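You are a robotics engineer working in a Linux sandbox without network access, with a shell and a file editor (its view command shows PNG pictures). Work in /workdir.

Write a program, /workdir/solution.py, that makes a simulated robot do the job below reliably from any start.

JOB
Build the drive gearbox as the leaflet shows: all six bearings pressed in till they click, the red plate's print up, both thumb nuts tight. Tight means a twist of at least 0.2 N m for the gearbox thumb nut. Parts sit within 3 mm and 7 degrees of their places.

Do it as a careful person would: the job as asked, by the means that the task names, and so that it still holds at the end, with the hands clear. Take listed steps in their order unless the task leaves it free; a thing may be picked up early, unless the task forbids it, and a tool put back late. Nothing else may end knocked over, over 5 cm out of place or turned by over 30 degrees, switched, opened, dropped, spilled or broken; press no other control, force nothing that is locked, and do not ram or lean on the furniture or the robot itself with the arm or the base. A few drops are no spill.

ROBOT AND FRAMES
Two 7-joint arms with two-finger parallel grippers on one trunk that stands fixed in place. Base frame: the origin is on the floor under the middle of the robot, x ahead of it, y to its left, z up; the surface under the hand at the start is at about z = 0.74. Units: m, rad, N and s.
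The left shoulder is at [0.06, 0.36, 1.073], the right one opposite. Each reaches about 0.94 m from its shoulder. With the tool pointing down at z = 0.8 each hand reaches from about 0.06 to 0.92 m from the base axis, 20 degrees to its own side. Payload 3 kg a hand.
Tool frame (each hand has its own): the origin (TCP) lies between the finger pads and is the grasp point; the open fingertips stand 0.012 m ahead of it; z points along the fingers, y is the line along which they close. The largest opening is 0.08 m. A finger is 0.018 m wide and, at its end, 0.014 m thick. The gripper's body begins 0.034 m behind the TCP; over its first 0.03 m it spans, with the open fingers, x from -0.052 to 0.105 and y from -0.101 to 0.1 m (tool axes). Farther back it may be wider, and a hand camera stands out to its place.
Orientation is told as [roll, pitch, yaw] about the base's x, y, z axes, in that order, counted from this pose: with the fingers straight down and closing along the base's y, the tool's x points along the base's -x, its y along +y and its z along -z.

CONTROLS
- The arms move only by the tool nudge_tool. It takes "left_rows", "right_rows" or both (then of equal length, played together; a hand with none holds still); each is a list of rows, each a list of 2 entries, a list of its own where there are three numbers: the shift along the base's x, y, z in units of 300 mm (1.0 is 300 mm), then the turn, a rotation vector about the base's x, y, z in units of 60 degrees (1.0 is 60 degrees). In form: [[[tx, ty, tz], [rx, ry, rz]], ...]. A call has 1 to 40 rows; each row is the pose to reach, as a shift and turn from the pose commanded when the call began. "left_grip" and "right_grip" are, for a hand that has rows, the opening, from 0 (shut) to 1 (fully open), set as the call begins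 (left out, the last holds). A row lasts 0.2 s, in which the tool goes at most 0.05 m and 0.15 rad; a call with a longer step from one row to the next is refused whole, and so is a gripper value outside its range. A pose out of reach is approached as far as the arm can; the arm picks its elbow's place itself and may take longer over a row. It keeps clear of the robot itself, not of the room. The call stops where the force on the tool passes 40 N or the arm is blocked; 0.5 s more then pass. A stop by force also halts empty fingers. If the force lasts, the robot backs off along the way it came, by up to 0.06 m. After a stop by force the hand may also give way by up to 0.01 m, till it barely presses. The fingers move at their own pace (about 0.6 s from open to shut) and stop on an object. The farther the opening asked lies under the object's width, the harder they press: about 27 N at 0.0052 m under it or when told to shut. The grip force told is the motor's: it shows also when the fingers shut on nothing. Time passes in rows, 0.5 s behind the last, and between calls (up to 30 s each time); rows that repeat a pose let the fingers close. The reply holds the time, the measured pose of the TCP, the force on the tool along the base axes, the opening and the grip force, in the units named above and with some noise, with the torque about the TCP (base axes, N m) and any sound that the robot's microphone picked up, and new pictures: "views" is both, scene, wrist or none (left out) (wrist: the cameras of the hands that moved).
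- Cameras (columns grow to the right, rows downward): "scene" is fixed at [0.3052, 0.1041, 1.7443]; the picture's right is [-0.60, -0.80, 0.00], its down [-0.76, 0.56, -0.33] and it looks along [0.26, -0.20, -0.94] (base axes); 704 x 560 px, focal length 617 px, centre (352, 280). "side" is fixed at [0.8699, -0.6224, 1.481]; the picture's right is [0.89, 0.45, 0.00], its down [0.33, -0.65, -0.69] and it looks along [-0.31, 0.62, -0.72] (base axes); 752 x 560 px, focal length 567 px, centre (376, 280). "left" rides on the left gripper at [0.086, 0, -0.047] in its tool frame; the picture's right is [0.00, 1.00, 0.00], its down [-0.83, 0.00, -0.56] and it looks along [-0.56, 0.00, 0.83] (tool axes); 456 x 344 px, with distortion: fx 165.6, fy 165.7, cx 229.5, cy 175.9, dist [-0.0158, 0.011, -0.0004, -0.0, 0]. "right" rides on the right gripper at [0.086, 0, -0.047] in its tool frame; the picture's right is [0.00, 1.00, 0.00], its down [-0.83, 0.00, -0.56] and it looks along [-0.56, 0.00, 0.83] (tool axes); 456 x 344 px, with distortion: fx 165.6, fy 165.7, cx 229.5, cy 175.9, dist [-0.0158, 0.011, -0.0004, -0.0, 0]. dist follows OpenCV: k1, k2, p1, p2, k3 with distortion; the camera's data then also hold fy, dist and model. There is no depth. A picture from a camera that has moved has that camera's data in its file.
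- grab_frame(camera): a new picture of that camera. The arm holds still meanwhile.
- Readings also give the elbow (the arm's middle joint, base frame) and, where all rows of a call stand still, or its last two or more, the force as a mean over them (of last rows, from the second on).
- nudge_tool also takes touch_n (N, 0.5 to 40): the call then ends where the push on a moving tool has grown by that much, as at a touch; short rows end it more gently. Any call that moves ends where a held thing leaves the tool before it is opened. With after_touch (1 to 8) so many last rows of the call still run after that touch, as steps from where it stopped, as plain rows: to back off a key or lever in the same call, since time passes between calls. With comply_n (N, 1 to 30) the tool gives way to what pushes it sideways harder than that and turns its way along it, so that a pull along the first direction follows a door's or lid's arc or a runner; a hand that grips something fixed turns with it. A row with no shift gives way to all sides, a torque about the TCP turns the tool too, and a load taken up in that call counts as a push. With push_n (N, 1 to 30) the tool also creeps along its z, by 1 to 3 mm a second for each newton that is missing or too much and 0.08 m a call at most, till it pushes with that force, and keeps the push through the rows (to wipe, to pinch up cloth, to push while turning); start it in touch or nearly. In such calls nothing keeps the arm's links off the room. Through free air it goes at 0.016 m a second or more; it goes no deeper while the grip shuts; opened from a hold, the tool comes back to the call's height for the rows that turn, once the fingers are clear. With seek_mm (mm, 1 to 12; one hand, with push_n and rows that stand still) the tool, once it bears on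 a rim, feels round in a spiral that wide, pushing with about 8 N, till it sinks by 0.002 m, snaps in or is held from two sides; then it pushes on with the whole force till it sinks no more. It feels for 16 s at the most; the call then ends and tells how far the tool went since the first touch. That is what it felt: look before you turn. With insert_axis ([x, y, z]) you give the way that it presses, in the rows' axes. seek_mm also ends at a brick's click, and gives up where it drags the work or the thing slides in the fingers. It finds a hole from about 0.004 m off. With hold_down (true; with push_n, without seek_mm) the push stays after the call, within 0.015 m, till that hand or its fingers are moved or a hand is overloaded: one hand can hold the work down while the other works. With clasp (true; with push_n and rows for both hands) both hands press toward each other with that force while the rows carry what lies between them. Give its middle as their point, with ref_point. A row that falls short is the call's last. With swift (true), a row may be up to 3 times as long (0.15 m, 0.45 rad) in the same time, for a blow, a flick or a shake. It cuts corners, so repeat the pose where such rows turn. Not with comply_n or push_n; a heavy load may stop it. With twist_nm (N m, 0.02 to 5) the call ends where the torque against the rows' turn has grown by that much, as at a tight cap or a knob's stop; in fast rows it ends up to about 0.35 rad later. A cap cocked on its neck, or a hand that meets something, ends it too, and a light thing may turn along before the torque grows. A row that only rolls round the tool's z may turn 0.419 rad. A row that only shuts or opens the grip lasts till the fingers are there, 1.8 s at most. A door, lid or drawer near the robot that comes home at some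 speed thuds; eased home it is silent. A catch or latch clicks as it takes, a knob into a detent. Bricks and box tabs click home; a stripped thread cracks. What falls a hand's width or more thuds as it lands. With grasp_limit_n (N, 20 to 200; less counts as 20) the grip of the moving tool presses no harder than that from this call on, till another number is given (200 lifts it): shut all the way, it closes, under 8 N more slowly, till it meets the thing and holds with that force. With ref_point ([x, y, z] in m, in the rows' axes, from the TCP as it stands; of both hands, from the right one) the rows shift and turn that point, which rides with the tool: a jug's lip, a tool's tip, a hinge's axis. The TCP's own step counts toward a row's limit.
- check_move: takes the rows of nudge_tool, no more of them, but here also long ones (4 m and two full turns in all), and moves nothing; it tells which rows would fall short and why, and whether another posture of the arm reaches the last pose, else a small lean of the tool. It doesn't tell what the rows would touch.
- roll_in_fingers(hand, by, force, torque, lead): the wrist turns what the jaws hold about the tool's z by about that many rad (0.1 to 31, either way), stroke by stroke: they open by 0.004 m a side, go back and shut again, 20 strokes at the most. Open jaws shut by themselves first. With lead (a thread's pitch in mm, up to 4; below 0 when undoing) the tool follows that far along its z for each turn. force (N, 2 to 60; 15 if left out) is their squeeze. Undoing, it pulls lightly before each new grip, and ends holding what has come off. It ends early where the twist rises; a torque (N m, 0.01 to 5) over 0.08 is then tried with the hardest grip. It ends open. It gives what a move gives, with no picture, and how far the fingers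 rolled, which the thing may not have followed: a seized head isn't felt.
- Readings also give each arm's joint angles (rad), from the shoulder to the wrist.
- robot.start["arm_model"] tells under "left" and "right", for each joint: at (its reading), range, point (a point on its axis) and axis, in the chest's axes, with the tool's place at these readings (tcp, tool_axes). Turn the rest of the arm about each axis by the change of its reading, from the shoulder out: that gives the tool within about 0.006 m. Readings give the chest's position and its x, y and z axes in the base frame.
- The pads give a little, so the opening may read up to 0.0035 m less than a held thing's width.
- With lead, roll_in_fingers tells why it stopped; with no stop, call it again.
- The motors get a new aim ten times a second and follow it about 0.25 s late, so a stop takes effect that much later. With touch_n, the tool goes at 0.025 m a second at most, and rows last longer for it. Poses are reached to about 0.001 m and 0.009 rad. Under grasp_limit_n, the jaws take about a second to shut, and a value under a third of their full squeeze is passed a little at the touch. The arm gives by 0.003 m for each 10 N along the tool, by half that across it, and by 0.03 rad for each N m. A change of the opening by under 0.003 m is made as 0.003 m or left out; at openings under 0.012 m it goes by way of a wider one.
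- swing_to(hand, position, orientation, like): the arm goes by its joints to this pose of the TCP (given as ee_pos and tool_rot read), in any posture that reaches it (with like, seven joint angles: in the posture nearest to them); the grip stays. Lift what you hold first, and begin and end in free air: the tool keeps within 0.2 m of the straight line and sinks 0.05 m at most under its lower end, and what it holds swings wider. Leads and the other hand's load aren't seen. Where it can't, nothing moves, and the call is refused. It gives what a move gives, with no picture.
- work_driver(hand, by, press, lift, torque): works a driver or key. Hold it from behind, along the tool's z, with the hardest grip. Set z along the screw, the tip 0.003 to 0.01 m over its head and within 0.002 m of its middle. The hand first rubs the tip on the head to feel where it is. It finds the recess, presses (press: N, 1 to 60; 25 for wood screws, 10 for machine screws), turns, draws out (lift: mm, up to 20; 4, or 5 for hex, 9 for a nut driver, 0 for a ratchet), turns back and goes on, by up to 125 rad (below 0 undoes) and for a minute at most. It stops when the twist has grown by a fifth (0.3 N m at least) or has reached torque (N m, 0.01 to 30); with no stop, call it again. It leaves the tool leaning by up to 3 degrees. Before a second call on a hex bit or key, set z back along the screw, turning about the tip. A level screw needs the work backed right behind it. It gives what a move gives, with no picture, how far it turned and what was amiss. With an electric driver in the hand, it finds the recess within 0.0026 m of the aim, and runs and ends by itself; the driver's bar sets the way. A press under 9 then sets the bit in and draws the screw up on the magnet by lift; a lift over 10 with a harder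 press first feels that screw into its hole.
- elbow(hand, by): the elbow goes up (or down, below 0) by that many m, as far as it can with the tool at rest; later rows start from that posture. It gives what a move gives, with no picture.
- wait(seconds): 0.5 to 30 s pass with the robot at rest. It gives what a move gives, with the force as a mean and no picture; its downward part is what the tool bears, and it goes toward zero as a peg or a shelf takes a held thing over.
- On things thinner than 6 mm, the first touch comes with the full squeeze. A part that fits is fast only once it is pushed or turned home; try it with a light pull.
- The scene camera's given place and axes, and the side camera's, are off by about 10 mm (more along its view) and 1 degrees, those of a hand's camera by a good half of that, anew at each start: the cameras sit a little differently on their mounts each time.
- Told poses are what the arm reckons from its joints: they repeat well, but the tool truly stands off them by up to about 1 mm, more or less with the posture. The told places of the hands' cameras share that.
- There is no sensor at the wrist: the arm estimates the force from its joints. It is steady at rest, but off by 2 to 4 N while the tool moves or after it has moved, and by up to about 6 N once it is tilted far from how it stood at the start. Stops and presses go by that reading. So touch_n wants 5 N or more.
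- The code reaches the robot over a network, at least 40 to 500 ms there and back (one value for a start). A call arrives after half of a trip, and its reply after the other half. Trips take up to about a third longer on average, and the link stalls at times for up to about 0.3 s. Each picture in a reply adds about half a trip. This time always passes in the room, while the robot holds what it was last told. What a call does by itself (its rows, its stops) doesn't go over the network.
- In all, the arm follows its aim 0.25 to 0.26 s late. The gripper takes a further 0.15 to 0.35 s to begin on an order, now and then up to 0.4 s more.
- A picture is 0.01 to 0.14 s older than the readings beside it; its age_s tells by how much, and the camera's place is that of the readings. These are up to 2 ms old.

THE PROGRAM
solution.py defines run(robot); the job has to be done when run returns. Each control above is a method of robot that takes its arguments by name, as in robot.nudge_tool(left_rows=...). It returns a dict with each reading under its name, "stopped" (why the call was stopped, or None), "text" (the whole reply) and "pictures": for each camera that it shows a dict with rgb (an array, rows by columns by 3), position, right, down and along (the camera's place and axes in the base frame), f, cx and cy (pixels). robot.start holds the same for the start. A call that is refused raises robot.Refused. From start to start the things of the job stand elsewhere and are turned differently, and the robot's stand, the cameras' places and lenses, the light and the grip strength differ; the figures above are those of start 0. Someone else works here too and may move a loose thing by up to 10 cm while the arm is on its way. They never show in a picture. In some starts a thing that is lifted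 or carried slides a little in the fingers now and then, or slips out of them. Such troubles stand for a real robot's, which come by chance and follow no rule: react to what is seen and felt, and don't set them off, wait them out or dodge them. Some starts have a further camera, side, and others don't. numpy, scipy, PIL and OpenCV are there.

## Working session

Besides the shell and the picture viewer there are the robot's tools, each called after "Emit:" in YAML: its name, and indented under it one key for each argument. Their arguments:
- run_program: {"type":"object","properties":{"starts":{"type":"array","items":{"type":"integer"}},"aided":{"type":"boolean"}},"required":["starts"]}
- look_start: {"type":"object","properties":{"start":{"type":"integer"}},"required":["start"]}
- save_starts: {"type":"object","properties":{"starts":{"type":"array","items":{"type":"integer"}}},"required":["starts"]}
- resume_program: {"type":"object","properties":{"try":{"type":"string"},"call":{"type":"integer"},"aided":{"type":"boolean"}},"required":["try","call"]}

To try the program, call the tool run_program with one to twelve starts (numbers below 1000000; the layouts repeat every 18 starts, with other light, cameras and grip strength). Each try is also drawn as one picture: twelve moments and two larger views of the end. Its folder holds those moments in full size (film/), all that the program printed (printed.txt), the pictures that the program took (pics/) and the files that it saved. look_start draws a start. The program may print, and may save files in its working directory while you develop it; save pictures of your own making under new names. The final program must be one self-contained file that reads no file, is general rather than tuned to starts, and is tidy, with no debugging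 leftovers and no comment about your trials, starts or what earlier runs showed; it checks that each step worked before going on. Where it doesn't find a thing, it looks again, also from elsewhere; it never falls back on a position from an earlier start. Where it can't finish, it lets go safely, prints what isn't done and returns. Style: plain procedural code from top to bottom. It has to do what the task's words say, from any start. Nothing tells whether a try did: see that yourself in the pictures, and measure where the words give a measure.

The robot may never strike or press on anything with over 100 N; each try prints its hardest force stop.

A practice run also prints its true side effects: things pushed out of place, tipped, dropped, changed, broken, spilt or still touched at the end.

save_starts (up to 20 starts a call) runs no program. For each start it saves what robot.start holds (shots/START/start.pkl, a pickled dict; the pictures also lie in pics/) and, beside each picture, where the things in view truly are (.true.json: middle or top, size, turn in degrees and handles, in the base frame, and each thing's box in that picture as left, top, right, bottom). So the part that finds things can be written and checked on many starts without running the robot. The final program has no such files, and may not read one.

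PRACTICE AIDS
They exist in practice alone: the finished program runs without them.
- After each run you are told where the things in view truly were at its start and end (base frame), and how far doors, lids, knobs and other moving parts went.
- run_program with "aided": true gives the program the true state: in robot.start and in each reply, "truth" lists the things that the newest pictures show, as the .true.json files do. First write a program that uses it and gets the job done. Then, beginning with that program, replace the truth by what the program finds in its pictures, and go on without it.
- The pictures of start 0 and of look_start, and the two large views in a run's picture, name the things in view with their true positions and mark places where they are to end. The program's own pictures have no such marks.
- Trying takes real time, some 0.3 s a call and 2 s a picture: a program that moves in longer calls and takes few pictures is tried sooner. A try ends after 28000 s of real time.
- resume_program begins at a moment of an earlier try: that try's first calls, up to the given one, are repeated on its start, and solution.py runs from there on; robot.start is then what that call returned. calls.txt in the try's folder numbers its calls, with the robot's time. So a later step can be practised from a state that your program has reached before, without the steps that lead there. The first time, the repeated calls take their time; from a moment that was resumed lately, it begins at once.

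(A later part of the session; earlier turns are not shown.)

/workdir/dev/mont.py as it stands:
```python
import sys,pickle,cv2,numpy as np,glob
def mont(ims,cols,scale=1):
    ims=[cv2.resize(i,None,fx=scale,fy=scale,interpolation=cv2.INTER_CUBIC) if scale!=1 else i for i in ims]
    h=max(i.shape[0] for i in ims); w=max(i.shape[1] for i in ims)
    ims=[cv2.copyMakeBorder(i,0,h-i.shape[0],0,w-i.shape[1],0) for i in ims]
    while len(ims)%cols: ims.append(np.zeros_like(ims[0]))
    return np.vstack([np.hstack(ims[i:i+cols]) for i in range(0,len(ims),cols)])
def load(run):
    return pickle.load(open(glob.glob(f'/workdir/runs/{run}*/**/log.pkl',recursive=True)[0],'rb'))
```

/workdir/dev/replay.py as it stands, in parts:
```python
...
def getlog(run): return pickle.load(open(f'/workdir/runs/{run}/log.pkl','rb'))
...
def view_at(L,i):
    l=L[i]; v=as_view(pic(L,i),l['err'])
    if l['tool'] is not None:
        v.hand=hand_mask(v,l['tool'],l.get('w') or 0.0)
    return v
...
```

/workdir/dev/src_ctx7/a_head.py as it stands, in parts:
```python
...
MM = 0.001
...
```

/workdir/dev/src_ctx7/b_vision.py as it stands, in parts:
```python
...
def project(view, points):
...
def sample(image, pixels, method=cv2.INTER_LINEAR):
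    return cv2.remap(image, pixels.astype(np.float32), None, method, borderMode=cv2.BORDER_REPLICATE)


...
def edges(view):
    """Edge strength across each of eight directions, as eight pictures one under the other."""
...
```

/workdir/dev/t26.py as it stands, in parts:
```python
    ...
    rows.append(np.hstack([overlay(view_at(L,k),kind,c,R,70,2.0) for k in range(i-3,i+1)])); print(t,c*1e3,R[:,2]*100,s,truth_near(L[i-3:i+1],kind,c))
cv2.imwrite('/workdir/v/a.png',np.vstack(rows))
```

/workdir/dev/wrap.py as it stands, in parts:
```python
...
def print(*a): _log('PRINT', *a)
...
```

```bash
cd /workdir; cat dev/r.sh dev/s.sh dev/nut.sh; ls runs/025*; grep -n "tighten\|does not get\|FORCED\|LIE nut" runs/025_start211/out.txt | cut -c1-200 | tail -20;  grep -n "tighten\|does not get\|FORCED nut\|LIE nut" runs/025_start207/out.txt | cut -c1-200 | tail -20
```

```text
#!/bin/sh
# r.sh RUN [t0 t1]: compact story
awk -v a=${2:-0} -v b=${3:-9999} '$1+0>=a && $1+0<=b' /workdir/runs/$1/out.txt | grep -E "PRINT|DONE|FORCED|LIE|choose_rescue|CPU|PROBE" | grep -v "forced drop" | sed -E 's/  */ /g; s/(DONE [0-9]+) .*/\1/; s/\[ /[/g; s/^ ([0-9]*)\.[0-9]/\1/; s/\(the readings.*//; s/; the commanded.*//; s/choose_rescue [a-z ]*\[[^]]*\]/rescue/; s/(FORCED [a-z ]* [12]) .*/\1/; s/ head -?[0-9]*//' | sed -E 's/score 0 /score /' | cut -c1-${W:-130}
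#!/bin/sh
# s.sh RUN from to [all]  : log between sim times; compact unless 'all'
f=$(ls -d /workdir/runs/$1 | head -1)/out.txt
if [ -n "$4" ]; then awk -v a=$2 -v b=$3 '$1+0>=a && $1+0<=b' $f | grep -v '= align' | sed 's/  */ /g; s/ q \[[^]]*\]//' | cut -c1-170
else awk -v a=$2 -v b=$3 '$1+0>=a && $1+0<=b' $f | grep -E 'install|TRUTH|PRINT|height_err|fetch|recover|put_down|tighten' | grep -v '< install True' | sed 's/  */ /g' | cut -c1-200; fi
#!/bin/sh
# per tighten call: torque(x100)/width pairs
awk '/> tighten/{on=1; printf "\n%s %s: ", $1, $NF} /DONE|PRINT|PROBE/{on=0} on && / \. [lr] /{ match($0,/T-?[0-9.]+ w[0-9.]+/); split(substr($0,RSTART+1,RLENGTH-1),a," w"); s=$0; sub(/^[^[]*\[ */,"",s); split(s,b," +"); if (a[2]<28) printf "%d/%d ", a[1]*100, (a[2]*10)%100; else printf "[%d] ", a[1]*100 }' /workdir/runs/$1/out.txt; echo
runs/025_start200:
calls.txt
film
film.png
log.pkl
out.txt
pics
printed.txt
solution.py

runs/025_start202:
calls.txt
film
film.png
log.pkl
out.txt
pics
printed.txt
solution.py

runs/025_start203:
calls.txt
film
film.png
log.pkl
out.txt
pics
printed.txt
solution.py

runs/025_start207:
calls.txt
film
film.png
log.pkl
out.txt
pics
printed.txt
solution.py

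runs/025_start209:
calls.txt
film
film.png
log.pkl
out.txt
pics
printed.txt
solution.py

runs/025_start210:
calls.txt
film
film.png
log.pkl
out.txt
pics
printed.txt
solution.py

runs/025_start211:
calls.txt
film
film.png
log.pkl
out.txt
pics
printed.txt
solution.py

runs/025_start3:
calls.txt
film
film.png
log.pkl
out.txt
pics
printed.txt
solution.py
1758:1520.2      FORCED nut 2 0.51 [  458.9   -31.4   833.4 -2231.      3.     -2. ]
1781:1542.0      LIE nut [505.4 -93.1 745.1] tilt 0 head -112 score 1.00 []
1817:1565.8      > tighten nut@IN stud
1927:1724.0      > tighten nut@OUT stud
2080:1979.3  PRINT Step 20: the nut at OUT stud does not get tight.
2109:2002.4      LIE nut [584.6 154.9 752. ] tilt 73 head -164 score 0.24 []
2128:2029.8      LIE nut [ 542.1 -465.4  754.3] tilt 76 head -135 score 0.28 []
2143:2047.0      LIE nut [451.3 -73.6 752.2] tilt 39 head 77 score 0.18 []
2166:2065.7      LIE nut [498.5  -1.3 799.1] tilt 21 head -171 score 0.22 []
2181:2083.1      LIE nut [548.4 186.8 747.7] tilt 9 head -71 score 0.21 []
2198:2106.9      LIE nut [441.3 321.3 752.1] tilt 46 head -67 score 0.23 []
2215:2128.9      LIE nut [ 724.8 -407.9  752.3] tilt 48 head 2 score 0.50 []
2228:2145.1      LIE nut [ 731.4 -410.1  753.3] tilt 64 head -103 score 0.25 []
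2243:2161.4      LIE nut [ 731.3 -297.1  753.4] tilt 60 head -91 score 0.39 []
2258:2179.5      LIE nut [739.5 125.5 747.3] tilt 170 head 153 score 0.30 []
2275:2202.3      LIE nut [595.1 122.9 752.8] tilt 47 head -106 score 0.29 []
2290:2220.0      LIE nut [705.4 400.9 752. ] tilt 49 head 2 score 0.24 []
2307:2243.1      LIE nut [ 790.6 -494.9  754.9] tilt 73 head -2 score 0.35 []
2322:2262.4      LIE nut [ 844.  -209.9  754.6] tilt 45 head 5 score 0.24 []
2337:2279.1      LIE nut [788.1 125.8 751.2] tilt 40 head 99 score 0.53 []
1520:1375.2      LIE nut [602.1 -91.9 745. ] tilt 0 head -80 score 1.12 []
1559:1410.0      > tighten nut@OUT stud
1716:1672.4  PRINT Step 20: the nut at OUT stud does not get tight.
1745:1697.1      LIE nut [ 476.7 -143.1  752. ] tilt 46 head 104 score 0.28 []
1762:1717.4      LIE nut [ 518.5 -362.   755.6] tilt 43 head -4 score 0.33 []
1785:1736.3      LIE nut [ 537.4 -288.4  785.2] tilt 12 head 113 score 0.29 []
1800:1756.6      LIE nut [365.2 102.2 754.3] tilt 46 head 132 score 0.27 []
1815:1775.1      LIE nut [523.4 222.4 752. ] tilt 30 head -115 score 0.33 []
1832:1799.2      LIE nut [426.7 397.4 752.9] tilt 100 head -179 score 0.10 []
1849:1821.3      LIE nut [ 716.2 -469.8  752.1] tilt 54 head -0 score 0.43 []
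1864:1839.5      LIE nut [607.5 -75.5 751.8] tilt 47 head 109 score 0.31 []
1895:1876.2      LIE nut [612.   34.5 745. ] tilt 0 head -140 score 1.13 []
1934:1904.4      > tighten nut@OUT stud
2087:2161.8  PRINT Step 20: the nut at OUT stud does not get tight.
2116:2185.5      LIE nut [ 554.3 -317.4  753.2] tilt 77 head 104 score 0.28 []
2133:2204.9      LIE nut [ 521.2 -496.3  754.6] tilt 55 head -7 score 0.27 []
2156:2223.2      LIE nut [ 537.9 -289.9  782.4] tilt 19 head 112 score 0.29 []
2171:2240.8      LIE nut [ 562.3 -233.4  823.5] tilt 23 head -3 score 0.24 []
2186:2259.2      LIE nut [532.1 225.6 752. ] tilt 44 head 5 score 0.42 []
2203:2282.9      LIE nut [453.8 338.2 753.6] tilt 47 head -72 score 0.25 []
```

```bash
cd /workdir; dev/s.sh 025_start211 1535 1600 all | cut -c1-190; echo ......; dev/s.sh 025_start211 1685 1760 all | cut -c1-190
```

```text
1535.0 # picture 158 left call 958
1535.0 . l 10 [504.8 -95.2 829.5] [ 0. -3. -2199.] F [-0.6 1.6 -0.5] T0.06 w0.0 g27 
1537.7 . l 1 [504.8 -95.2 829.5] [ 0. -3. -2199.] F [-0.6 1.5 -0.3] T0.06 w0.0 g27 
1538.5 # picture 159 left call 961
1538.5 . l 10 [504.8 -95.2 830. ] [ 2. 3. 2883.] F [-0.3 1.2 0.2] T0.01 w0.0 g27 
1541.2 . l 1 [504.8 -95.1 829.9] [ 2. 3. 2885.] F [-0.3 1.4 0.3] T0.01 w0.0 g27 
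1542.0 # picture 160 left call 964
1542.0 LIE nut [505.4 -93.1 745.1] tilt 0 head -112 score 1.00 []
1542.0 < look_for (1.003 [505.4 -93.1 745.1] arr)
1542.0 > retrieve nut [505.4 -93.1 745.1] arr
1542.0 > install nut@IN stud
1542.0 = choose nut@IN stud -> (nut/left[ 672.4 100.1 757.5 -3068.1 0. 0. ] c0.1 -2.231)
1542.0 > look_at nut/left[ 672.4 100.1 757.5 -3068.1 0. 0. ] c0.1
1542.0 . l 7 [673. 100.8 829.2] [ 0. 2. -3070.] F [-1.3 0. -1.1] T0.02 w33.9 g0 
1547.0 . l 1 [672.8 100.3 829.5] [ -2. 2. -3070.] F [-1.2 -0.3 -1.3] T0.00 w33.9 g0 
1547.8 # picture 161 left call 967
1547.8 = find_part nut [672.4 100.1 740. 0. ] 0.012 -> ([671.8 101.1 740. 0. ] 1.465)
1547.8 < look_at True
1547.8 > take nut/left[ 672.4 100.1 757.5 -3068.1 0. 0. ] c0.1
1547.8 . l 5 [671.5 101. 773.6] [ 0. 2. -3070.] F [-0.8 0.7 0.6] T0.06 w33.9 g0 
1549.5 . l 5 [672.2 101.6 760.3] [ -2. 2. -3070.] F [-0.8 2.4 -0.1] T0.09 w33.9 g0 
1551.1 . l 2 [672.1 101.4 757.6] [ -2. 2. -3070.] F [-0.1 2.7 -1. ] T-0.02 w33.9 g0 
1552.1 . l 2 [672. 101.5 757.5] [ -2. 2. -3070.] F [-0.1 2.9 -1.1] T-0.01 w24.4 g36 
1553.5 offset [ 0.3 0. -17.5 3070. ] 0.0244
1553.5 . l 15 [474.9 -51.7 825.2] [ -3. -2. -2239.] F [0.2 0. 0.2] T0.03 w24.4 g37 
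1557.2 > aim_at nut@IN stud
1557.2 . l 1 [474.8 -51.7 825.2] [ -3. -2. -2231.] F [0.4 0.1 0.1] T0.11 w24.4 g36 
1558.0 # picture 162 left call 974
1558.0 < aim_at [447.7 -17. 803.3 647.5]
1558.0 > enter nut@IN stud [447.7 -17. 803.3 647.5] -2.231
1558.0 . l 4 [447.6 -16.6 832.3] [ 0. 0. -2231.] F [-1. 2. -0.7] T0.02 w24.4 g36 
1560.2 . l 6 {'touch_n': 7} [447.7 -16.6 824.5] [ 0. 0. -2231.] F [ 0.4 1.4 -0.2] T0.11 w24.4 g36 
1562.0 . l 2 [447.8 -16.5 824.5] [ 0. 0. -2231.] F [ 0.5 1.1 -0.2] T0.12 w24.4 g36 
1563.0 . l 7 {'touch_n': 7} [448.4 -17.1 815.2] [ 2. -2. -2232.] F [2.2 0.4 0.7] T0.04 w24.4 g36 
1565.0 < enter True
1565.0 > slide_home nut@IN stud
1565.0 . l 1 {'touch_n': 7} [448. -17.5 814.3] [ 2. -2. -2232.] F [1.1 0.3 0.5] T0.01 w24.4 g36 
1565.8 < slide_home True
1565.8 > finish nut@IN stud
1565.8 > tighten nut@IN stud
1565.8 . l 6 [447.6 -16. 812.6] [ 0. 0. 2313.] F [-5.4 7.1 5.4] T-0.07 w24.4 g36 
1567.7 . l 3 [447.5 -15.9 812.6] [ 0. 0. 2313.] F [-1.7 3.6 0.7] T-0.07 w32.5 g0 
1569.3 . l 13 [448.2 -16.7 808.7] [ 2. 0. 836.] F [1.1 1.7 0.7] T0.06 w32.5 g0 
1572.5 . l 1 [448.2 -16.4 807.6] [ 3. 0. 832.] F [0.3 2.6 1. ] T0.02 w24.9 g36 
1573.6 . l 14 [447.8 -16.4 807. ] [ -2. 3. 2305.] F [0.3 2.4 3.1] T0.14 w24.9 g36 
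1577.0 . l 3 [447.8 -16.2 806.8] [ 0. 3. 2307.] F [-0.5 1.2 -0.7] T0.10 w32.8 g0 
1578.2 . l 14 [448.5 -16.8 808.3] [ -2. 5. 833.] F [-0.3 1.5 0.2] T0.05 w32.8 g0 
1581.6 . l 1 [448.2 -16.4 808.3] [ 0. 3. 829.] F [-1.3 2.9 -0.2] T0.04 w24.6 g36 
1582.8 . l 14 [447.6 -16.4 808.3] [ 0. 3. 2311.] F [0.8 0.1 1.6] T0.01 w24.6 g36 
1586.3 . l 3 [447.6 -16.4 808.2] [ -2. 3. 2309.] F [1. 1.6 1.5] T0.01 w32.5 g0 
1587.5 . l 14 [448.9 -15.6 807.8] [ 0. 2. 834.] F [0.8 3.1 0.9] T-0.01 w32.5 g0 
1590.9 . l 1 [448.2 -16.2 808. ] [ 0. 2. 831.] F [-1.3 3.2 1.2] T0.06 w24.4 g36 
1592.5 . l 14 [447.5 -16.2 807.4] [ -2. -2. 2304.] F [-4.6 4.5 0.7] T0.06 w24.4 g36 
1595.9 . l 3 [447.7 -16.3 806.8] [ 0. -3. 2304.] F [-0.7 0.2 -1.2] T-0.02 w32.2 g0 
1597.6 . l 14 [448.3 -16.5 808. ] [ -3. 3. 833.] F [-1.5 2.5 0.8] T0.06 w32.2 g0 
......
1685.3 . l 6 [448.2 -16.5 807.9] [ 0. -4. 380.] F [-1.3 0.6 -1.2] T0.20 w24.6 g36 
1687.1 . l 6 [448.6 -16.9 808.1] [ 0. 2. -70.] F [-0.8 0.3 0.2] T0.22 w24.6 g36 
1688.9 . l 3 [448.6 -16.9 808.1] [ 0. 2. -71.] F [-0.2 1.4 0.3] T0.03 w32.5 g0 
1690.1 . l 3 [447.5 -17.2 808.1] [ 2. 0. -747.] F [-0.1 1.4 -0.4] T0.01 w32.5 g0 
1691.3 . l 1 [447.5 -16.9 807.6] [ 4. -2. -742.] F [-3.1 1.6 -0.6] T-0.09 w24.4 g36 
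1692.4 . l 6 [447.4 -16.9 807.8] [ 0. -3. -1190.] F [-0.4 0.8 0.4] T0.18 w24.6 g36 
1694.2 . l 6 [447.3 -17. 807.8] [ 0. -4. -1637.] F [-3.2 0.6 0.6] T0.24 w24.4 g35 
1696.0 . l 3 [447.4 -17. 807.8] [ 0. -4. -1637.] F [-1. 1.1 0.3] T0.05 w32.2 g0 
1697.2 . l 2 [448.1 -16.4 819.4] [ 0. -4. -1637.] F [ 0.2 1.8 -1. ] T-0.02 w32.2 g0 
1698.2 . l 2 [447.6 -16.9 839.3] [ 0. -4. -1637.] F [-0.6 1.7 -1.4] T0.10 w32.2 g0 
1699.3 DONE 19 nut@IN stud []
1699.3 > install nut@OUT stud
1699.3 = choose nut@OUT stud -> (nut/left[ 505.4 -93.1 757.5 -1593.9 0. 0. ] c0.4 0.9093)
1699.3 > look_at nut/left[ 505.4 -93.1 757.5 -1593.9 0. 0. ] c0.4
1699.3 . l 4 [505.3 -92.8 829.4] [ 0. 2. -1595.] F [-1.2 2.9 -1. ] T-0.10 w35.3 g0 
1700.9 . l 1 [505.5 -92.7 829.6] [ 2. 0. -1595.] F [-1.2 2.8 -1.1] T-0.09 w35.3 g0 
1701.7 # picture 163 left call 1054
1701.7 = find_part nut [505.4 -93.1 740. -0. ] 0.012 -> ([505.1 -92.4 740. 0. ] 1.348)
1701.7 < look_at True
1701.7 > take nut/left[ 505.4 -93.1 757.5 -1593.9 0. 0. ] c0.4
1701.7 . l 5 [505.1 -92.7 773.6] [ 2. 0. -1595.] F [ 0.6 1.3 -0.3] T0.08 w35.3 g0 
1703.4 . l 5 [505.2 -92.5 760.6] [ 2. 0. -1595.] F [0.5 1.1 0.6] T0.10 w35.3 g0 
1705.0 . l 3 [505.4 -92.6 756.9] [ 2. 0. -1595.] F [-0.4 0.8 1.1] T0.10 w35.3 g0 
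1706.2 . l 2 [505.4 -92.6 756.8] [ 2. 0. -1595.] F [-0.4 1.1 1.1] T0.11 w24.1 g36 
1707.6 offset [ -0.2 0. -16.8 1595. ] 0.0241
1707.6 . l 24 [601.4 43.5 824.8] [ 0. 2. 904.] F [-0.1 1. -0.6] T0.13 w24.4 g37 
1713.1 > aim_at nut@OUT stud
1713.1 . l 1 [601.4 43.5 824.7] [ 0. 2. 904.] F [-0.2 1.2 -0.7] T0.14 w24.4 g36 
1713.9 # picture 164 left call 1061
1713.9 < aim_at [557.4 99.9 803.3 639.6]
1713.9 > enter nut@OUT stud [557.4 99.9 803.3 639.6] 0.9093
1713.9 . l 5 [557.7 100.2 832. ] [ 0. 2. 904.] F [ 0.2 1.1 -1.8] T0.01 w24.4 g36 
1716.3 . l 6 {'touch_n': 7} [557.7 100.4 823.3] [ 0. 2. 904.] F [ 0.3 1.7 -0.3] T0.08 w24.4 g36 
1718.1 . l 2 [557.8 100.5 823.1] [ 0. 2. 904.] F [ 0.7 1.3 -0.9] T0.10 w24.4 g36 
1719.1 . l 1 [557.7 100.5 823.3] [ 0. 2. 913.] F [ 0.1 1.7 -0.8] T0.07 w24.4 g36 
1719.9 . l 1 [557.7 100.5 823.1] [ 0. 2. 913.] F [ 0.2 1.8 -0.7] T0.08 w24.4 g37 
1720.7 . l 1 [557.2 99.3 823.3] [ 0. 2. 904.] F [-1.1 1.8 -1.1] T0.08 w24.4 g36 
1721.4 . l 6 {'touch_n': 7} [556.9 99.2 813.7] [ 2. 2. 904.] F [-1.5 2. -0.6] T-0.02 w24.4 g36 
1723.2 < enter True
1723.2 > slide_home nut@OUT stud
1723.2 . l 1 {'touch_n': 7} [557.7 99.5 812.5] [ 2. 2. 904.] F [-3.3 1.4 0.4] T0.11 w24.4 g36 
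1724.0 < slide_home True
1724.0 > finish nut@OUT stud
1724.0 > tighten nut@OUT stud
1724.0 . l 13 [558. 99.7 810.9] [ 3. 2. 2594.] F [ 2.7 1.4 -1.1] T0.05 w24.4 g36 
1727.3 . l 3 [558. 99.7 810.8] [ 3. 2. 2596.] F [ 0.2 2.5 -1.5] T0.04 w32.2 g0 
1728.5 . l 14 [557. 100. 808.] [ -1. 2. 1122.] F [-0.7 1.8 0.9] T0.00 w32.2 g0 
1731.8 . l 1 [557.5 99.9 808.1] [ -2. 2. 1117.] F [-1.2 1.8 -0.6] T0.04 w24.1 g37 
1732.8 . l 14 [557.7 99.5 806.9] [ -2. 0. 2594.] F [-0.5 0.8 1.7] T0.04 w24.4 g36 
1736.2 . l 3 [557.7 99.6 806.1] [ -2. 0. 2594.] F [-0.2 0.9 -0.6] T-0.05 w32.2 g0 
1737.4 . l 14 [557.7 100.1 807.6] [ 4. -2. 1121.] F [-0.1 0.4 0.4] T-0.01 w32.2 g0 
1740.8 . l 1 [557.5 99.8 807.6] [ 4. -2. 1121.] F [0.3 0.7 0.3] T0.06 w24.1 g36 
1742.0 . l 14 [557.4 99.7 807.9] [ -3. 2. 2600.] F [-1.1 1.6 -0.1] T-0.08 w23.8 g37 
1745.4 . l 3 [557.4 99.7 807.8] [ -3. 2. 2602.] F [-1.3 1.4 0.1] T-0.10 w31.9 g0 
1747.0 . l 14 [557.5 100.2 807.4] [ 3. 2. 1126.] F [-1.3 2.3 -1. ] T0.01 w31.9 g0 
1750.4 . l 1 [557.1 99.3 807.6] [ -2. -5. 1121.] F [-0.8 2.1 -1.1] T-0.03 w24.1 g36 
1751.6 . l 14 [557.8 99.6 808.2] [ 0. 4. 2599.] F [-1.1 2.9 1.5] T-0.07 w24.1 g36 
1755.0 . l 3 [557.8 99.5 808.2] [ 0. 4. 2601.] F [-1.1 2.7 1.1] T-0.05 w32.2 g0 
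1756.2 . l 14 [557.8 99.5 808.5] [ -4. 0. 1120.] F [-0.5 1.9 0.9] T0.01 w32.2 g0 
1759.6 . l 1 [557.6 99.8 808.5] [ -4. 2. 1119.] F [-1.2 3. 0.8] T0.11 w24.1 g36 
```

```bash
cd /workdir; cat dev/replay.py | head -60; cat dev/pics.py; grep -h "LIE nut" runs/02[45]*/out.txt | awk '$(NF-1)>0.7' | cut -c1-120
```

```text
# rebuild a job from a dev log at picture index i (for offline tests)
import sys,os; sys.path.insert(0,'/workdir/dev')
from pics import *
exec(''.join(open(f).read() for f in sorted(glob.glob('/workdir/src/*.py'))))
np.set_printoptions(precision=1,suppress=True,linewidth=200)
def getlog(run): return pickle.load(open(f'/workdir/runs/{run}/log.pkl','rb'))
def job_at(L,i):
    l=L[i]; errs={}
    for m in L[:i+1]:
        if m['err'] is not None: errs[m['cam']]=m['err']
    sc=[k for k in range(i+1) if L[k]['cam']=='scene'][-1]
    job=SimpleNamespace(busy=l['cam'] if l['cam']!='scene' else None,held=None,base=l['base'],base_known=True,parts=[],misses=[],lost={},setbacks=0,random=np.random.default_rng(0),done=list(LEAFLET[:l['done']]),calibrated=['left','right'],errors=errs,aim={h:np.zeros(6) for h in SIDES},touched=[],scenes=[pic(L,0),pic(L,sc)])
    return job
def view_at(L,i):
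    l=L[i]; v=as_view(pic(L,i),l['err'])
    if l['tool'] is not None:
        v.hand=hand_mask(v,l['tool'],l.get('w') or 0.0)
    return v
def draw(v,solids,pose,others=shape(),sc=4,half=45,centre=None):
    eye=(v.eye-pose[:3])@about_z(pose[3]); pts,_=contours(solids,eye); pts=pts[~hidden(pts,eye,np.vstack([solids,others]))]
    px=project(v,placed(pts,pose)); c=np.round(px.mean(0) if centre is None else centre).astype(int)
    im=cv2.copyMakeBorder(v.picture['rgb'],300,300,300,300,0)[c[1]+300-half:c[1]+300+half,c[0]+300-half:c[0]+300+half]
    im=cv2.resize(im,None,fx=sc,fy=sc,interpolation=cv2.INTER_CUBIC)[...,::-1].copy()
    for p in (px-c+half+.5)*sc-.5: cv2.circle(im,(int(round(p[0])),int(round(p[1]))),0,(0,255,255),-1)
    return im
import sys; sys.path.insert(0,'/workdir/dev')
from mont import *
def pic(L,i):
    p=dict(L[i]['pic']); p['rgb']=cv2.imdecode(p['rgb'],1); return p
if __name__=='__main__':
    ims=[]; cols=3; scale=1
    for a in sys.argv[2:]:
        if a.startswith('c='): cols=int(a[2:]); continue
        if a.startswith('s='): scale=float(a[2:]); continue
        run,idx=a.split(':'); L=pickle.load(open(f'/workdir/runs/{run}/log.pkl','rb'))
        for i in idx.split(','):
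            im=pic(L,int(i))['rgb'][:,:,::-1].copy(); cv2.putText(im,f'{run[4:]}:{i}',(3,12),0,0.4,(0,255,255),1); ims.append(im)
    cv2.imwrite('/workdir/v/'+sys.argv[1]+'.png',mont(ims,cols,scale))
1372.8      LIE nut [742.8  61.5 747.6] tilt 179 head -82 score 1.25 []
1159.5      LIE nut [ 406.9 -179.6  747.6] tilt 179 head -94 score 1.23 []
1375.2      LIE nut [602.1 -91.9 745. ] tilt 0 head -80 score 1.12 []
1876.2      LIE nut [612.   34.5 745. ] tilt 0 head -140 score 1.13 []
1739.8      LIE nut [506.4 -72.2 747.9] tilt 179 head -74 score 1.21 []
1542.0      LIE nut [505.4 -93.1 745.1] tilt 0 head -112 score 1.00 []
```

```bash
cd /workdir; cat src/b_vision.py
```

```text
# ---------------------------------------------------------------- seeing

def as_view(picture, error=np.zeros(6)):
    """A picture with its camera's pose, corrected by a shift and a turn in the camera's axes."""
    u, _, vt = np.linalg.svd(np.array([picture['right'], picture['down'], picture['along']], float).T)
    axes = u @ vt
    return SimpleNamespace(picture=picture, eye=np.array(picture['position']) + axes @ error[:3],
                           axes=axes @ Rotation.from_rotvec(error[3:]).as_matrix(), tones=None, edges=None,
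                           hand=np.zeros(picture['rgb'].shape[:2], np.uint8))


def project(view, points):
    picture = view.picture
    local = (np.asarray(points) - view.eye) @ view.axes
    depth = np.maximum(local[..., 2], MM)
    x, y = local[..., 0] / depth, local[..., 1] / depth
    k1, k2, p1, p2, k3 = picture.get('dist', (0, 0, 0, 0, 0))
    r2 = np.minimum(x * x + y * y, 4)
    radial = 1 + r2 * (k1 + r2 * (k2 + r2 * k3))
    x, y = (x * radial + 2 * p1 * x * y + p2 * (r2 + 2 * x * x),
            y * radial + 2 * p2 * x * y + p1 * (r2 + 2 * y * y))
    return np.stack([picture['f'] * x + picture['cx'], picture.get('fy', picture['f']) * y + picture['cy']], -1)


def in_picture(view, pixels, margin=2):
    rows, columns = view.picture['rgb'].shape[:2]
    return np.all((pixels >= margin) & (pixels <= [columns - 1 - margin, rows - 1 - margin]), axis=-1)


def sample(image, pixels, method=cv2.INTER_LINEAR):
    return cv2.remap(image, pixels.astype(np.float32), None, method, borderMode=cv2.BORDER_REPLICATE)


def ramp(value, start, end):
    return np.clip((value - start) / (end - start), 0, 1)


def tones(view):
    """Log brightness, blueness and greenness of each pixel, less those of the table's wood."""
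    if view.tones is None:
        log = np.log(cv2.GaussianBlur(view.picture['rgb'].astype(np.float32), (0, 0), 0.7) + 8)
        red, green, blue = log[..., 0], log[..., 1], log[..., 2]
        image = np.dstack([log.mean(axis=2), blue - red, green - (red + blue) / 2])
        some = image[::3, ::3].reshape(-1, 3)
        wood = np.array([0, -0.62, 0.1])
        for spread in (0.3, 0.15, 0.1):
            near = np.hypot(some[:, 1] - wood[1], 3 * (some[:, 2] - wood[2])) < spread
            wood = np.median(some[near], axis=0) if near.any() else wood
        view.tones = (image - wood).astype(np.float32)
    return view.tones


def colour_maps(some_tones, seen):
    """How much each pixel is of each colour of the kit."""
    bright, blue, green = np.moveaxis(some_tones, 2, 0)
    wood = seen & (abs(blue) < 0.1) & (abs(green) < 0.05)
    bright = bright - (np.median(bright[wood]) if wood.mean() > 0.1 else 0)
    maps = {'green': ramp(green, 0.15, 0.3) * ramp(blue, 0, 0.2),
            'red': ramp(green, -0.16, -0.28) * ramp(blue, -0.05, -0.2),
            'bronze': ramp(blue, -0.08, -0.2) * ramp(green, 0.04, 0.1)}
    maps['blue'] = ramp(blue, 0.58, 0.8) * (1 - maps['green'])
    coloured = np.max(list(maps.values()), axis=0)
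    maps['grey'] = ramp(blue, 0.08, 0.3) * (1 - coloured)
    maps['dark'] = np.maximum(maps['grey'] * ramp(bright, -0.1, -0.35), ramp(bright, -0.7, -1.0) * (1 - coloured))
    maps['light'] = maps['grey'] * ramp(bright, -0.6, -0.3)
    maps['thing'] = np.max([coloured, maps['grey'], maps['dark']], axis=0)
    maps = {name: (image * seen).astype(np.float32) for name, image in maps.items()}
    return dict(maps, bright=bright.astype(np.float32), warmth=-blue, seen=seen)


def top_view(view, middle, half, z, step):
    """The level plane at height z round `middle`, as maps of each colour; rows run along x."""
    x, y = (middle[k] + step * np.arange(-round(half[k] / step), round(half[k] / step) + 1) for k in (0, 1))
    pixels = project(view, np.stack(np.broadcast_arrays(x[:, None], y[None, :], z), -1))
    return dict(colour_maps(sample(tones(view), pixels), in_picture(view, pixels)), x=x, y=y)


def mean_over(image, mask):
    return cv2.filter2D(image, -1, (mask / mask.sum()).astype(np.float32), borderType=cv2.BORDER_REPLICATE)


def match_part(view, kind, middle, half, foot, step=MM):
    """How well an upright part of this kind fits at each place within `half` of `middle`."""
    part = KIT[kind]
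    top = foot + part.height
    circles = []
    for row in part.shape[part.shape[:, 6] > part.shape[:, 5]]:
        for z in np.linspace(row[5], row[6], 8):
            scale = (view.eye[2] - top) / (view.eye[2] - foot - z)
            circles.append([*((np.array(middle[:2]) - view.eye[:2]) * (scale - 1)), row[4] * scale])
    circles = np.array(circles)
    margin = int((np.abs(circles[:, :2]).max() + part.radius + 6 * MM) / step) + 1
    x, y = np.mgrid[-margin:margin + 1, -margin:margin + 1] * step
    radius = np.hypot(x, y)
    off_body = np.min([np.hypot(x - c[0], y - c[1]) - c[2] for c in circles], axis=0)
    maps = top_view(view, middle, [half + margin * step] * 2, top, step)
    if 'shaft' in kind:
        shoulder = circles[15]
        off_shoulder = np.hypot(x - shoulder[0], y - shoulder[1]) - shoulder[2]
        off_journal = np.min([np.hypot(x - c[0], y - c[1]) - c[2] for c in circles[16:]], axis=0)
        around = (off_body > 1.5 * MM) & (np.minimum(off_shoulder, off_journal) < 5 * MM)
        score = (0.6 * mean_over(maps['grey'], radius < 4 * MM)
                 + 0.4 * mean_over(maps['grey'], (off_shoulder < 0) & (off_journal > 0))
                 - mean_over(maps['thing'], around))
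    else:
        face = (radius > part.bore + 0.5 * MM) & (radius < part.radius - MM)
        score = (mean_over(maps[part.colour], face)
                 - mean_over(maps['thing'], (off_body > 2 * MM) & (off_body < 5 * MM)))
        score -= 0.3 * (1 - mean_over(maps[part.colour], face & (radius > part.radius - 3 * MM)))
        if part.colour in ('grey', 'dark'):
            rings = (abs(radius - 7 * MM) < MM) | (abs(radius - 13.7 * MM) < MM)
            seal = mean_over(maps['bright'], rings) - mean_over(maps['bright'], abs(radius - 10.4 * MM) < MM)
            score *= ramp(seal, -0.05, 0.15) if kind == 'bearing' else 1
    inner = slice(margin, -margin)
    return score[inner, inner], maps['x'][inner], maps['y'][inner]


def edges(view):
    """Edge strength across each of eight directions, as eight pictures one under the other."""
    if view.edges is None:
        rgb = cv2.GaussianBlur(view.picture['rgb'].astype(np.float32), (0, 0), 0.6) + 8
        colour = cv2.GaussianBlur(rgb, (0, 0), 1.5)
        colour /= np.linalg.norm(colour, axis=2, keepdims=True)
        level = cv2.GaussianBlur(np.linalg.norm(rgb, axis=2), (0, 0), 6)[..., None]
        slopes = []
        for dx, dy in ((1, 0), (0, 1)):
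            slope = cv2.Sobel(rgb, -1, dx, dy, scale=1 / 8) / level
            slopes.append(3 * slope - 2 * colour * np.sum(slope * colour, axis=2, keepdims=True))
        xx, xy, yy = (np.sum(slopes[i] * slopes[j], axis=2) for i, j in ((0, 0), (0, 1), (1, 1)))
        layers = []
        for angle in np.arange(8) * np.pi / 8:
            c, s = float(np.cos(angle)), float(np.sin(angle))
            strength = np.sqrt(np.maximum(c * c * xx + 2 * c * s * xy + s * s * yy, 0))
            layers.append(strength / (strength + 0.12))
        view.edges = np.vstack(layers)
    return view.edges


def align(view, solids, pose, spread, others=shape()):
    """Moves the pose by up to `spread` till the edges of the solids lie on those of the picture.

    `others` are solids in the same frame that only hide. Returns the pose and how much stronger
    the edges are on the contours than just beside them.
    """
    pose, spread = np.array(pose, float), np.array(spread, float)
    rows = view.picture['rgb'].shape[0]
    free = np.flatnonzero(spread)
    for coarse in (True, False):
        eye = (view.eye - pose[:3]) @ about_z(pose[3])
        points, tangents = contours(solids, eye)
        pixels = project(view, placed(points, pose))
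        keep = in_picture(view, pixels, 6) & ~hidden(points, eye, np.vstack([solids, others]))
        keep &= sample(view.hand, pixels[None])[0] == 0
        if keep.sum() < 12:
            return pose, 0.0
        points, tangents, pixels = points[keep], tangents[keep], pixels[keep]
        along = project(view, placed(points + 1e-4 * tangents, pose)) - pixels
        across = np.arctan2(along[:, 0], -along[:, 1])
        layer = np.c_[np.zeros(len(points)), np.round(across * 8 / np.pi) % 8 * rows]
        rates = np.array([(project(view, placed(points, pose + 1e-5 * np.eye(4)[k])) - pixels) / 1e-5 for k in free])
        pixel_step = 1 / np.percentile(np.linalg.norm(rates, axis=2), 90, axis=1)
        move = np.zeros(len(free))
        for step, counts in ([(1.0, np.minimum(np.ceil(spread[free] / pixel_step), 14))] if coarse else
                             [(size, [2] * len(free)) for size in (0.6, 0.25, 0.1)]):
            ranges = [np.arange(-n, n + 1) * step * size for n, size in zip(counts, pixel_step)]
            tries = move + np.stack(np.meshgrid(*ranges), -1).reshape(-1, len(free))
            method = cv2.INTER_LINEAR if coarse else cv2.INTER_CUBIC
            scores = [sample(edges(view), np.clip(pixels + np.tensordot(some, rates, 1), 0, [1e4, rows - 1]) + layer,
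                             method).mean(axis=1) for some in np.array_split(tries, 1 + len(tries) // 2000)]
            move = tries[np.concatenate(scores).argmax()]
        pose[free] += move
    offsets = np.array([0, -3, 3])[:, None, None] * np.c_[np.cos(across), np.sin(across)]
    on, *beside = sample(edges(view), pixels + np.tensordot(move, rates, 1) + offsets + layer).mean(axis=1)
    return pose, float(on - np.mean(beside))


def find_part(view, kind, guess, within):
    """The pose of an upright part of this kind near the guess, and its score by colour and edges."""
    score, x, y = match_part(view, kind, guess, within, guess[2])
    i, j = np.unravel_index(score.argmax(), score.shape)
    # A glint spoils a gear's colour, but not its edges.
    glint = 'gear' in kind and score[i, j] < 0.55
    start, spread = (guess[:2], 6 * MM) if glint else ((x[i], y[j]), 1.5 * MM)
    pose, contrast = align(view, KIT[kind].shape, [*start, guess[2], 0], [spread, spread, 0, 0])
    return pose, 9 * contrast if glint else float(score[i, j]) + 2 * contrast


def match_outline(image, step, outline, holes=False, margin=0):
    """The cell and the angle at which an outline best covers a map's high values, and its score."""
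    reach = int((np.hypot(*outline[2:4]) + outline[4] + 11 * MM) / step) + 1
    x, y = np.mgrid[-reach:reach + 1, -reach:reach + 1] * step
    matches = []
    for angle in np.radians(np.arange(0, 180, 3)):
        u, v = x * np.cos(angle) + y * np.sin(angle), y * np.cos(angle) - x * np.sin(angle)
        off = outside(outline, u + outline[0], v)
        face = (off < -2 * MM) & ~(holes & (abs(u) < 60 * MM) & (abs(v) < 16 * MM))
        score = mean_over(image, face) - mean_over(image, (off > 4 * MM) & (off < 11 * MM))
        score = score[margin:len(score) - margin, margin:score.shape[1] - margin]
        matches.append((np.add(np.unravel_index(score.argmax(), score.shape), margin), angle, float(score.max())))
    return max(matches, key=lambda match: match[2])


def find_slab(view, kind, guess, within, colours=()):
    """The pose of the base or the plate near the guess, and its score."""
    slab, step = KIT[kind], 2.5 * MM
    outline, margin = slab.shape[0], int(0.115 / step)
    maps = top_view(view, guess, [within + margin * step] * 2, guess[2] + slab.height, step)
    image = np.max([maps[colour] for colour in (slab.colour, *colours)], axis=0)
    (i, j), yaw, score = match_outline(image, step, outline, True, margin)
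    middle = [maps['x'][i], maps['y'][j], guess[2]]
    fits = [align(view, slab.shape, [*placed([-outline[0], 0, 0], [*middle, turn]), turn],
                  [7 * MM, 7 * MM, 0, 0.06]) for turn in (yaw, yaw - np.pi)]
    return max(fits, key=lambda fit: fit[1])[0], score
```

```bash
cd /workdir; cat > dev/t27.py <<'E'
import sys; sys.path.insert(0,'/workdir/dev')
from replay import *
ims=[]
for run in ['025_start211','025_start207','025_start200','025_start209','025_start210']:
    L=getlog(run)
    for i,l in enumerate(L):
        if 'lie' in l and l['lie'][0]=='nut' and l['lie'][1][2]>0.9:
            m=l['lie'][1][0]; print(run,i,m*1e3)
            for k in (i-3,i-1):
                v=view_at(L,k); c=project(v,m).round().astype(int); h=32
                im=cv2.copyMakeBorder(v.picture['rgb'],300,300,300,300,0)[c[1]+300-h:c[1]+300+h,c[0]+300-h:c[0]+300+h]
                im=cv2.resize(im,None,fx=4,fy=4,interpolation=cv2.INTER_CUBIC)[...,::-1].copy()
                cv2.putText(im,f'{run[9:]}:{k} z{m[2]*1e3:.1f}',(3,12),0,0.45,(0,255,255),1); ims.append(im)
cv2.imwrite('/workdir/v/a.png',mont(ims,4,1))
E
python dev/t27.py
```

```text
025_start211 160 [505.4 -93.1 745.1]
025_start207 109 [ 406.9 -179.6  747.6]
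025_start207 118 [602.1 -91.9 745. ]
025_start207 160 [612.   34.5 745. ]
025_start200 119 [742.8  61.5 747.6]
025_start209 139 [506.4 -72.2 747.9]
```

View /workdir/v/a.png

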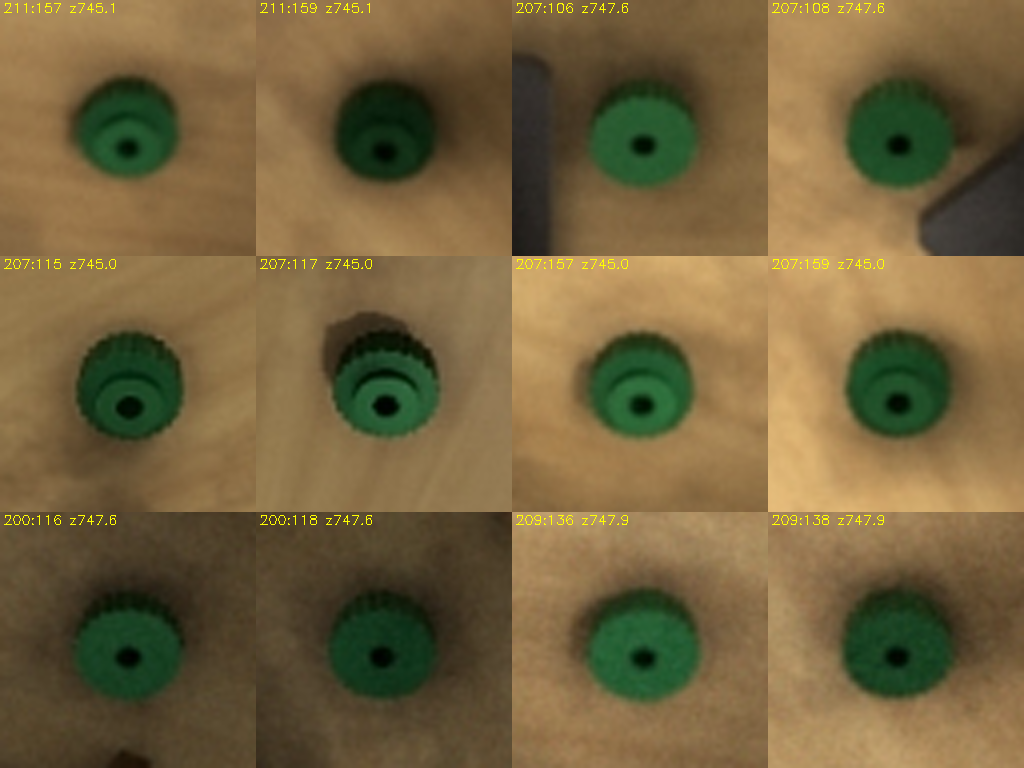

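```bash
cd /workdir; cat > dev/t28.py <<'E'
import sys; sys.path.insert(0,'/workdir/dev')
from replay import *
from scipy.optimize import minimize
def circ(views,m,r,z):
    tot=0;n=0
    a=np.linspace(0,2*np.pi,40,endpoint=False)
    pts=np.c_[m[0]+r*np.cos(a),m[1]+r*np.sin(a),np.full(40,z)]; tg=np.c_[-np.sin(a),np.cos(a),0*a]
    for v in views:
        p=project(v,pts); d=project(v,pts+1e-4*tg)-p; ac=np.arctan2(d[:,0],-d[:,1])
        tot+=sample(edges(v),(p+np.c_[0*a,np.round(ac*8/np.pi)%8*344])[None],cv2.INTER_CUBIC).mean()
    return tot/len(views)
for run,i in [('025_start207',109),('025_start200',119),('025_start209',139),('025_start211',160),('025_start207',118),('025_start207',160)]:
    L=getlog(run); m=L[i]['lie'][1][0]; vs=[view_at(L,k) for k in range(i-3,i+1)]
    out=[]
    for r0,z0 in ([(12.5,754.5),(3,754.5)] if m[2]>0.747 else [(12.5,751),(7.5,754.5),(3,754.5)]):
        best=max((circ(vs,m,r*MM,z*MM),r,z) for r in np.arange(r0-1.2,r0+1.2,0.1) for z in np.arange(z0-2.5,z0+2.5,0.2))
        out.append('r%.1f z%.1f (%.2f)'%(best[1],best[2],best[0]))
    print(run,i,out)
E
python dev/t28.py
```

```text
025_start207 109 ['r12.7 z753.0 (0.68)', 'r2.6 z753.6 (0.71)']
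025_start200 119 ['r12.6 z753.2 (0.70)', 'r2.8 z753.8 (0.72)']
025_start209 139 ['r12.6 z753.4 (0.68)', 'r2.6 z754.0 (0.70)']
025_start211 160 ['r12.7 z748.5 (0.67)', 'r8.6 z755.6 (0.58)', 'r2.6 z753.8 (0.66)']
025_start207 118 ['r12.6 z749.1 (0.70)', 'r8.5 z755.2 (0.63)', 'r3.0 z753.4 (0.76)']
025_start207 160 ['r12.7 z748.7 (0.68)', 'r8.6 z755.8 (0.58)', 'r2.7 z753.8 (0.71)']
```

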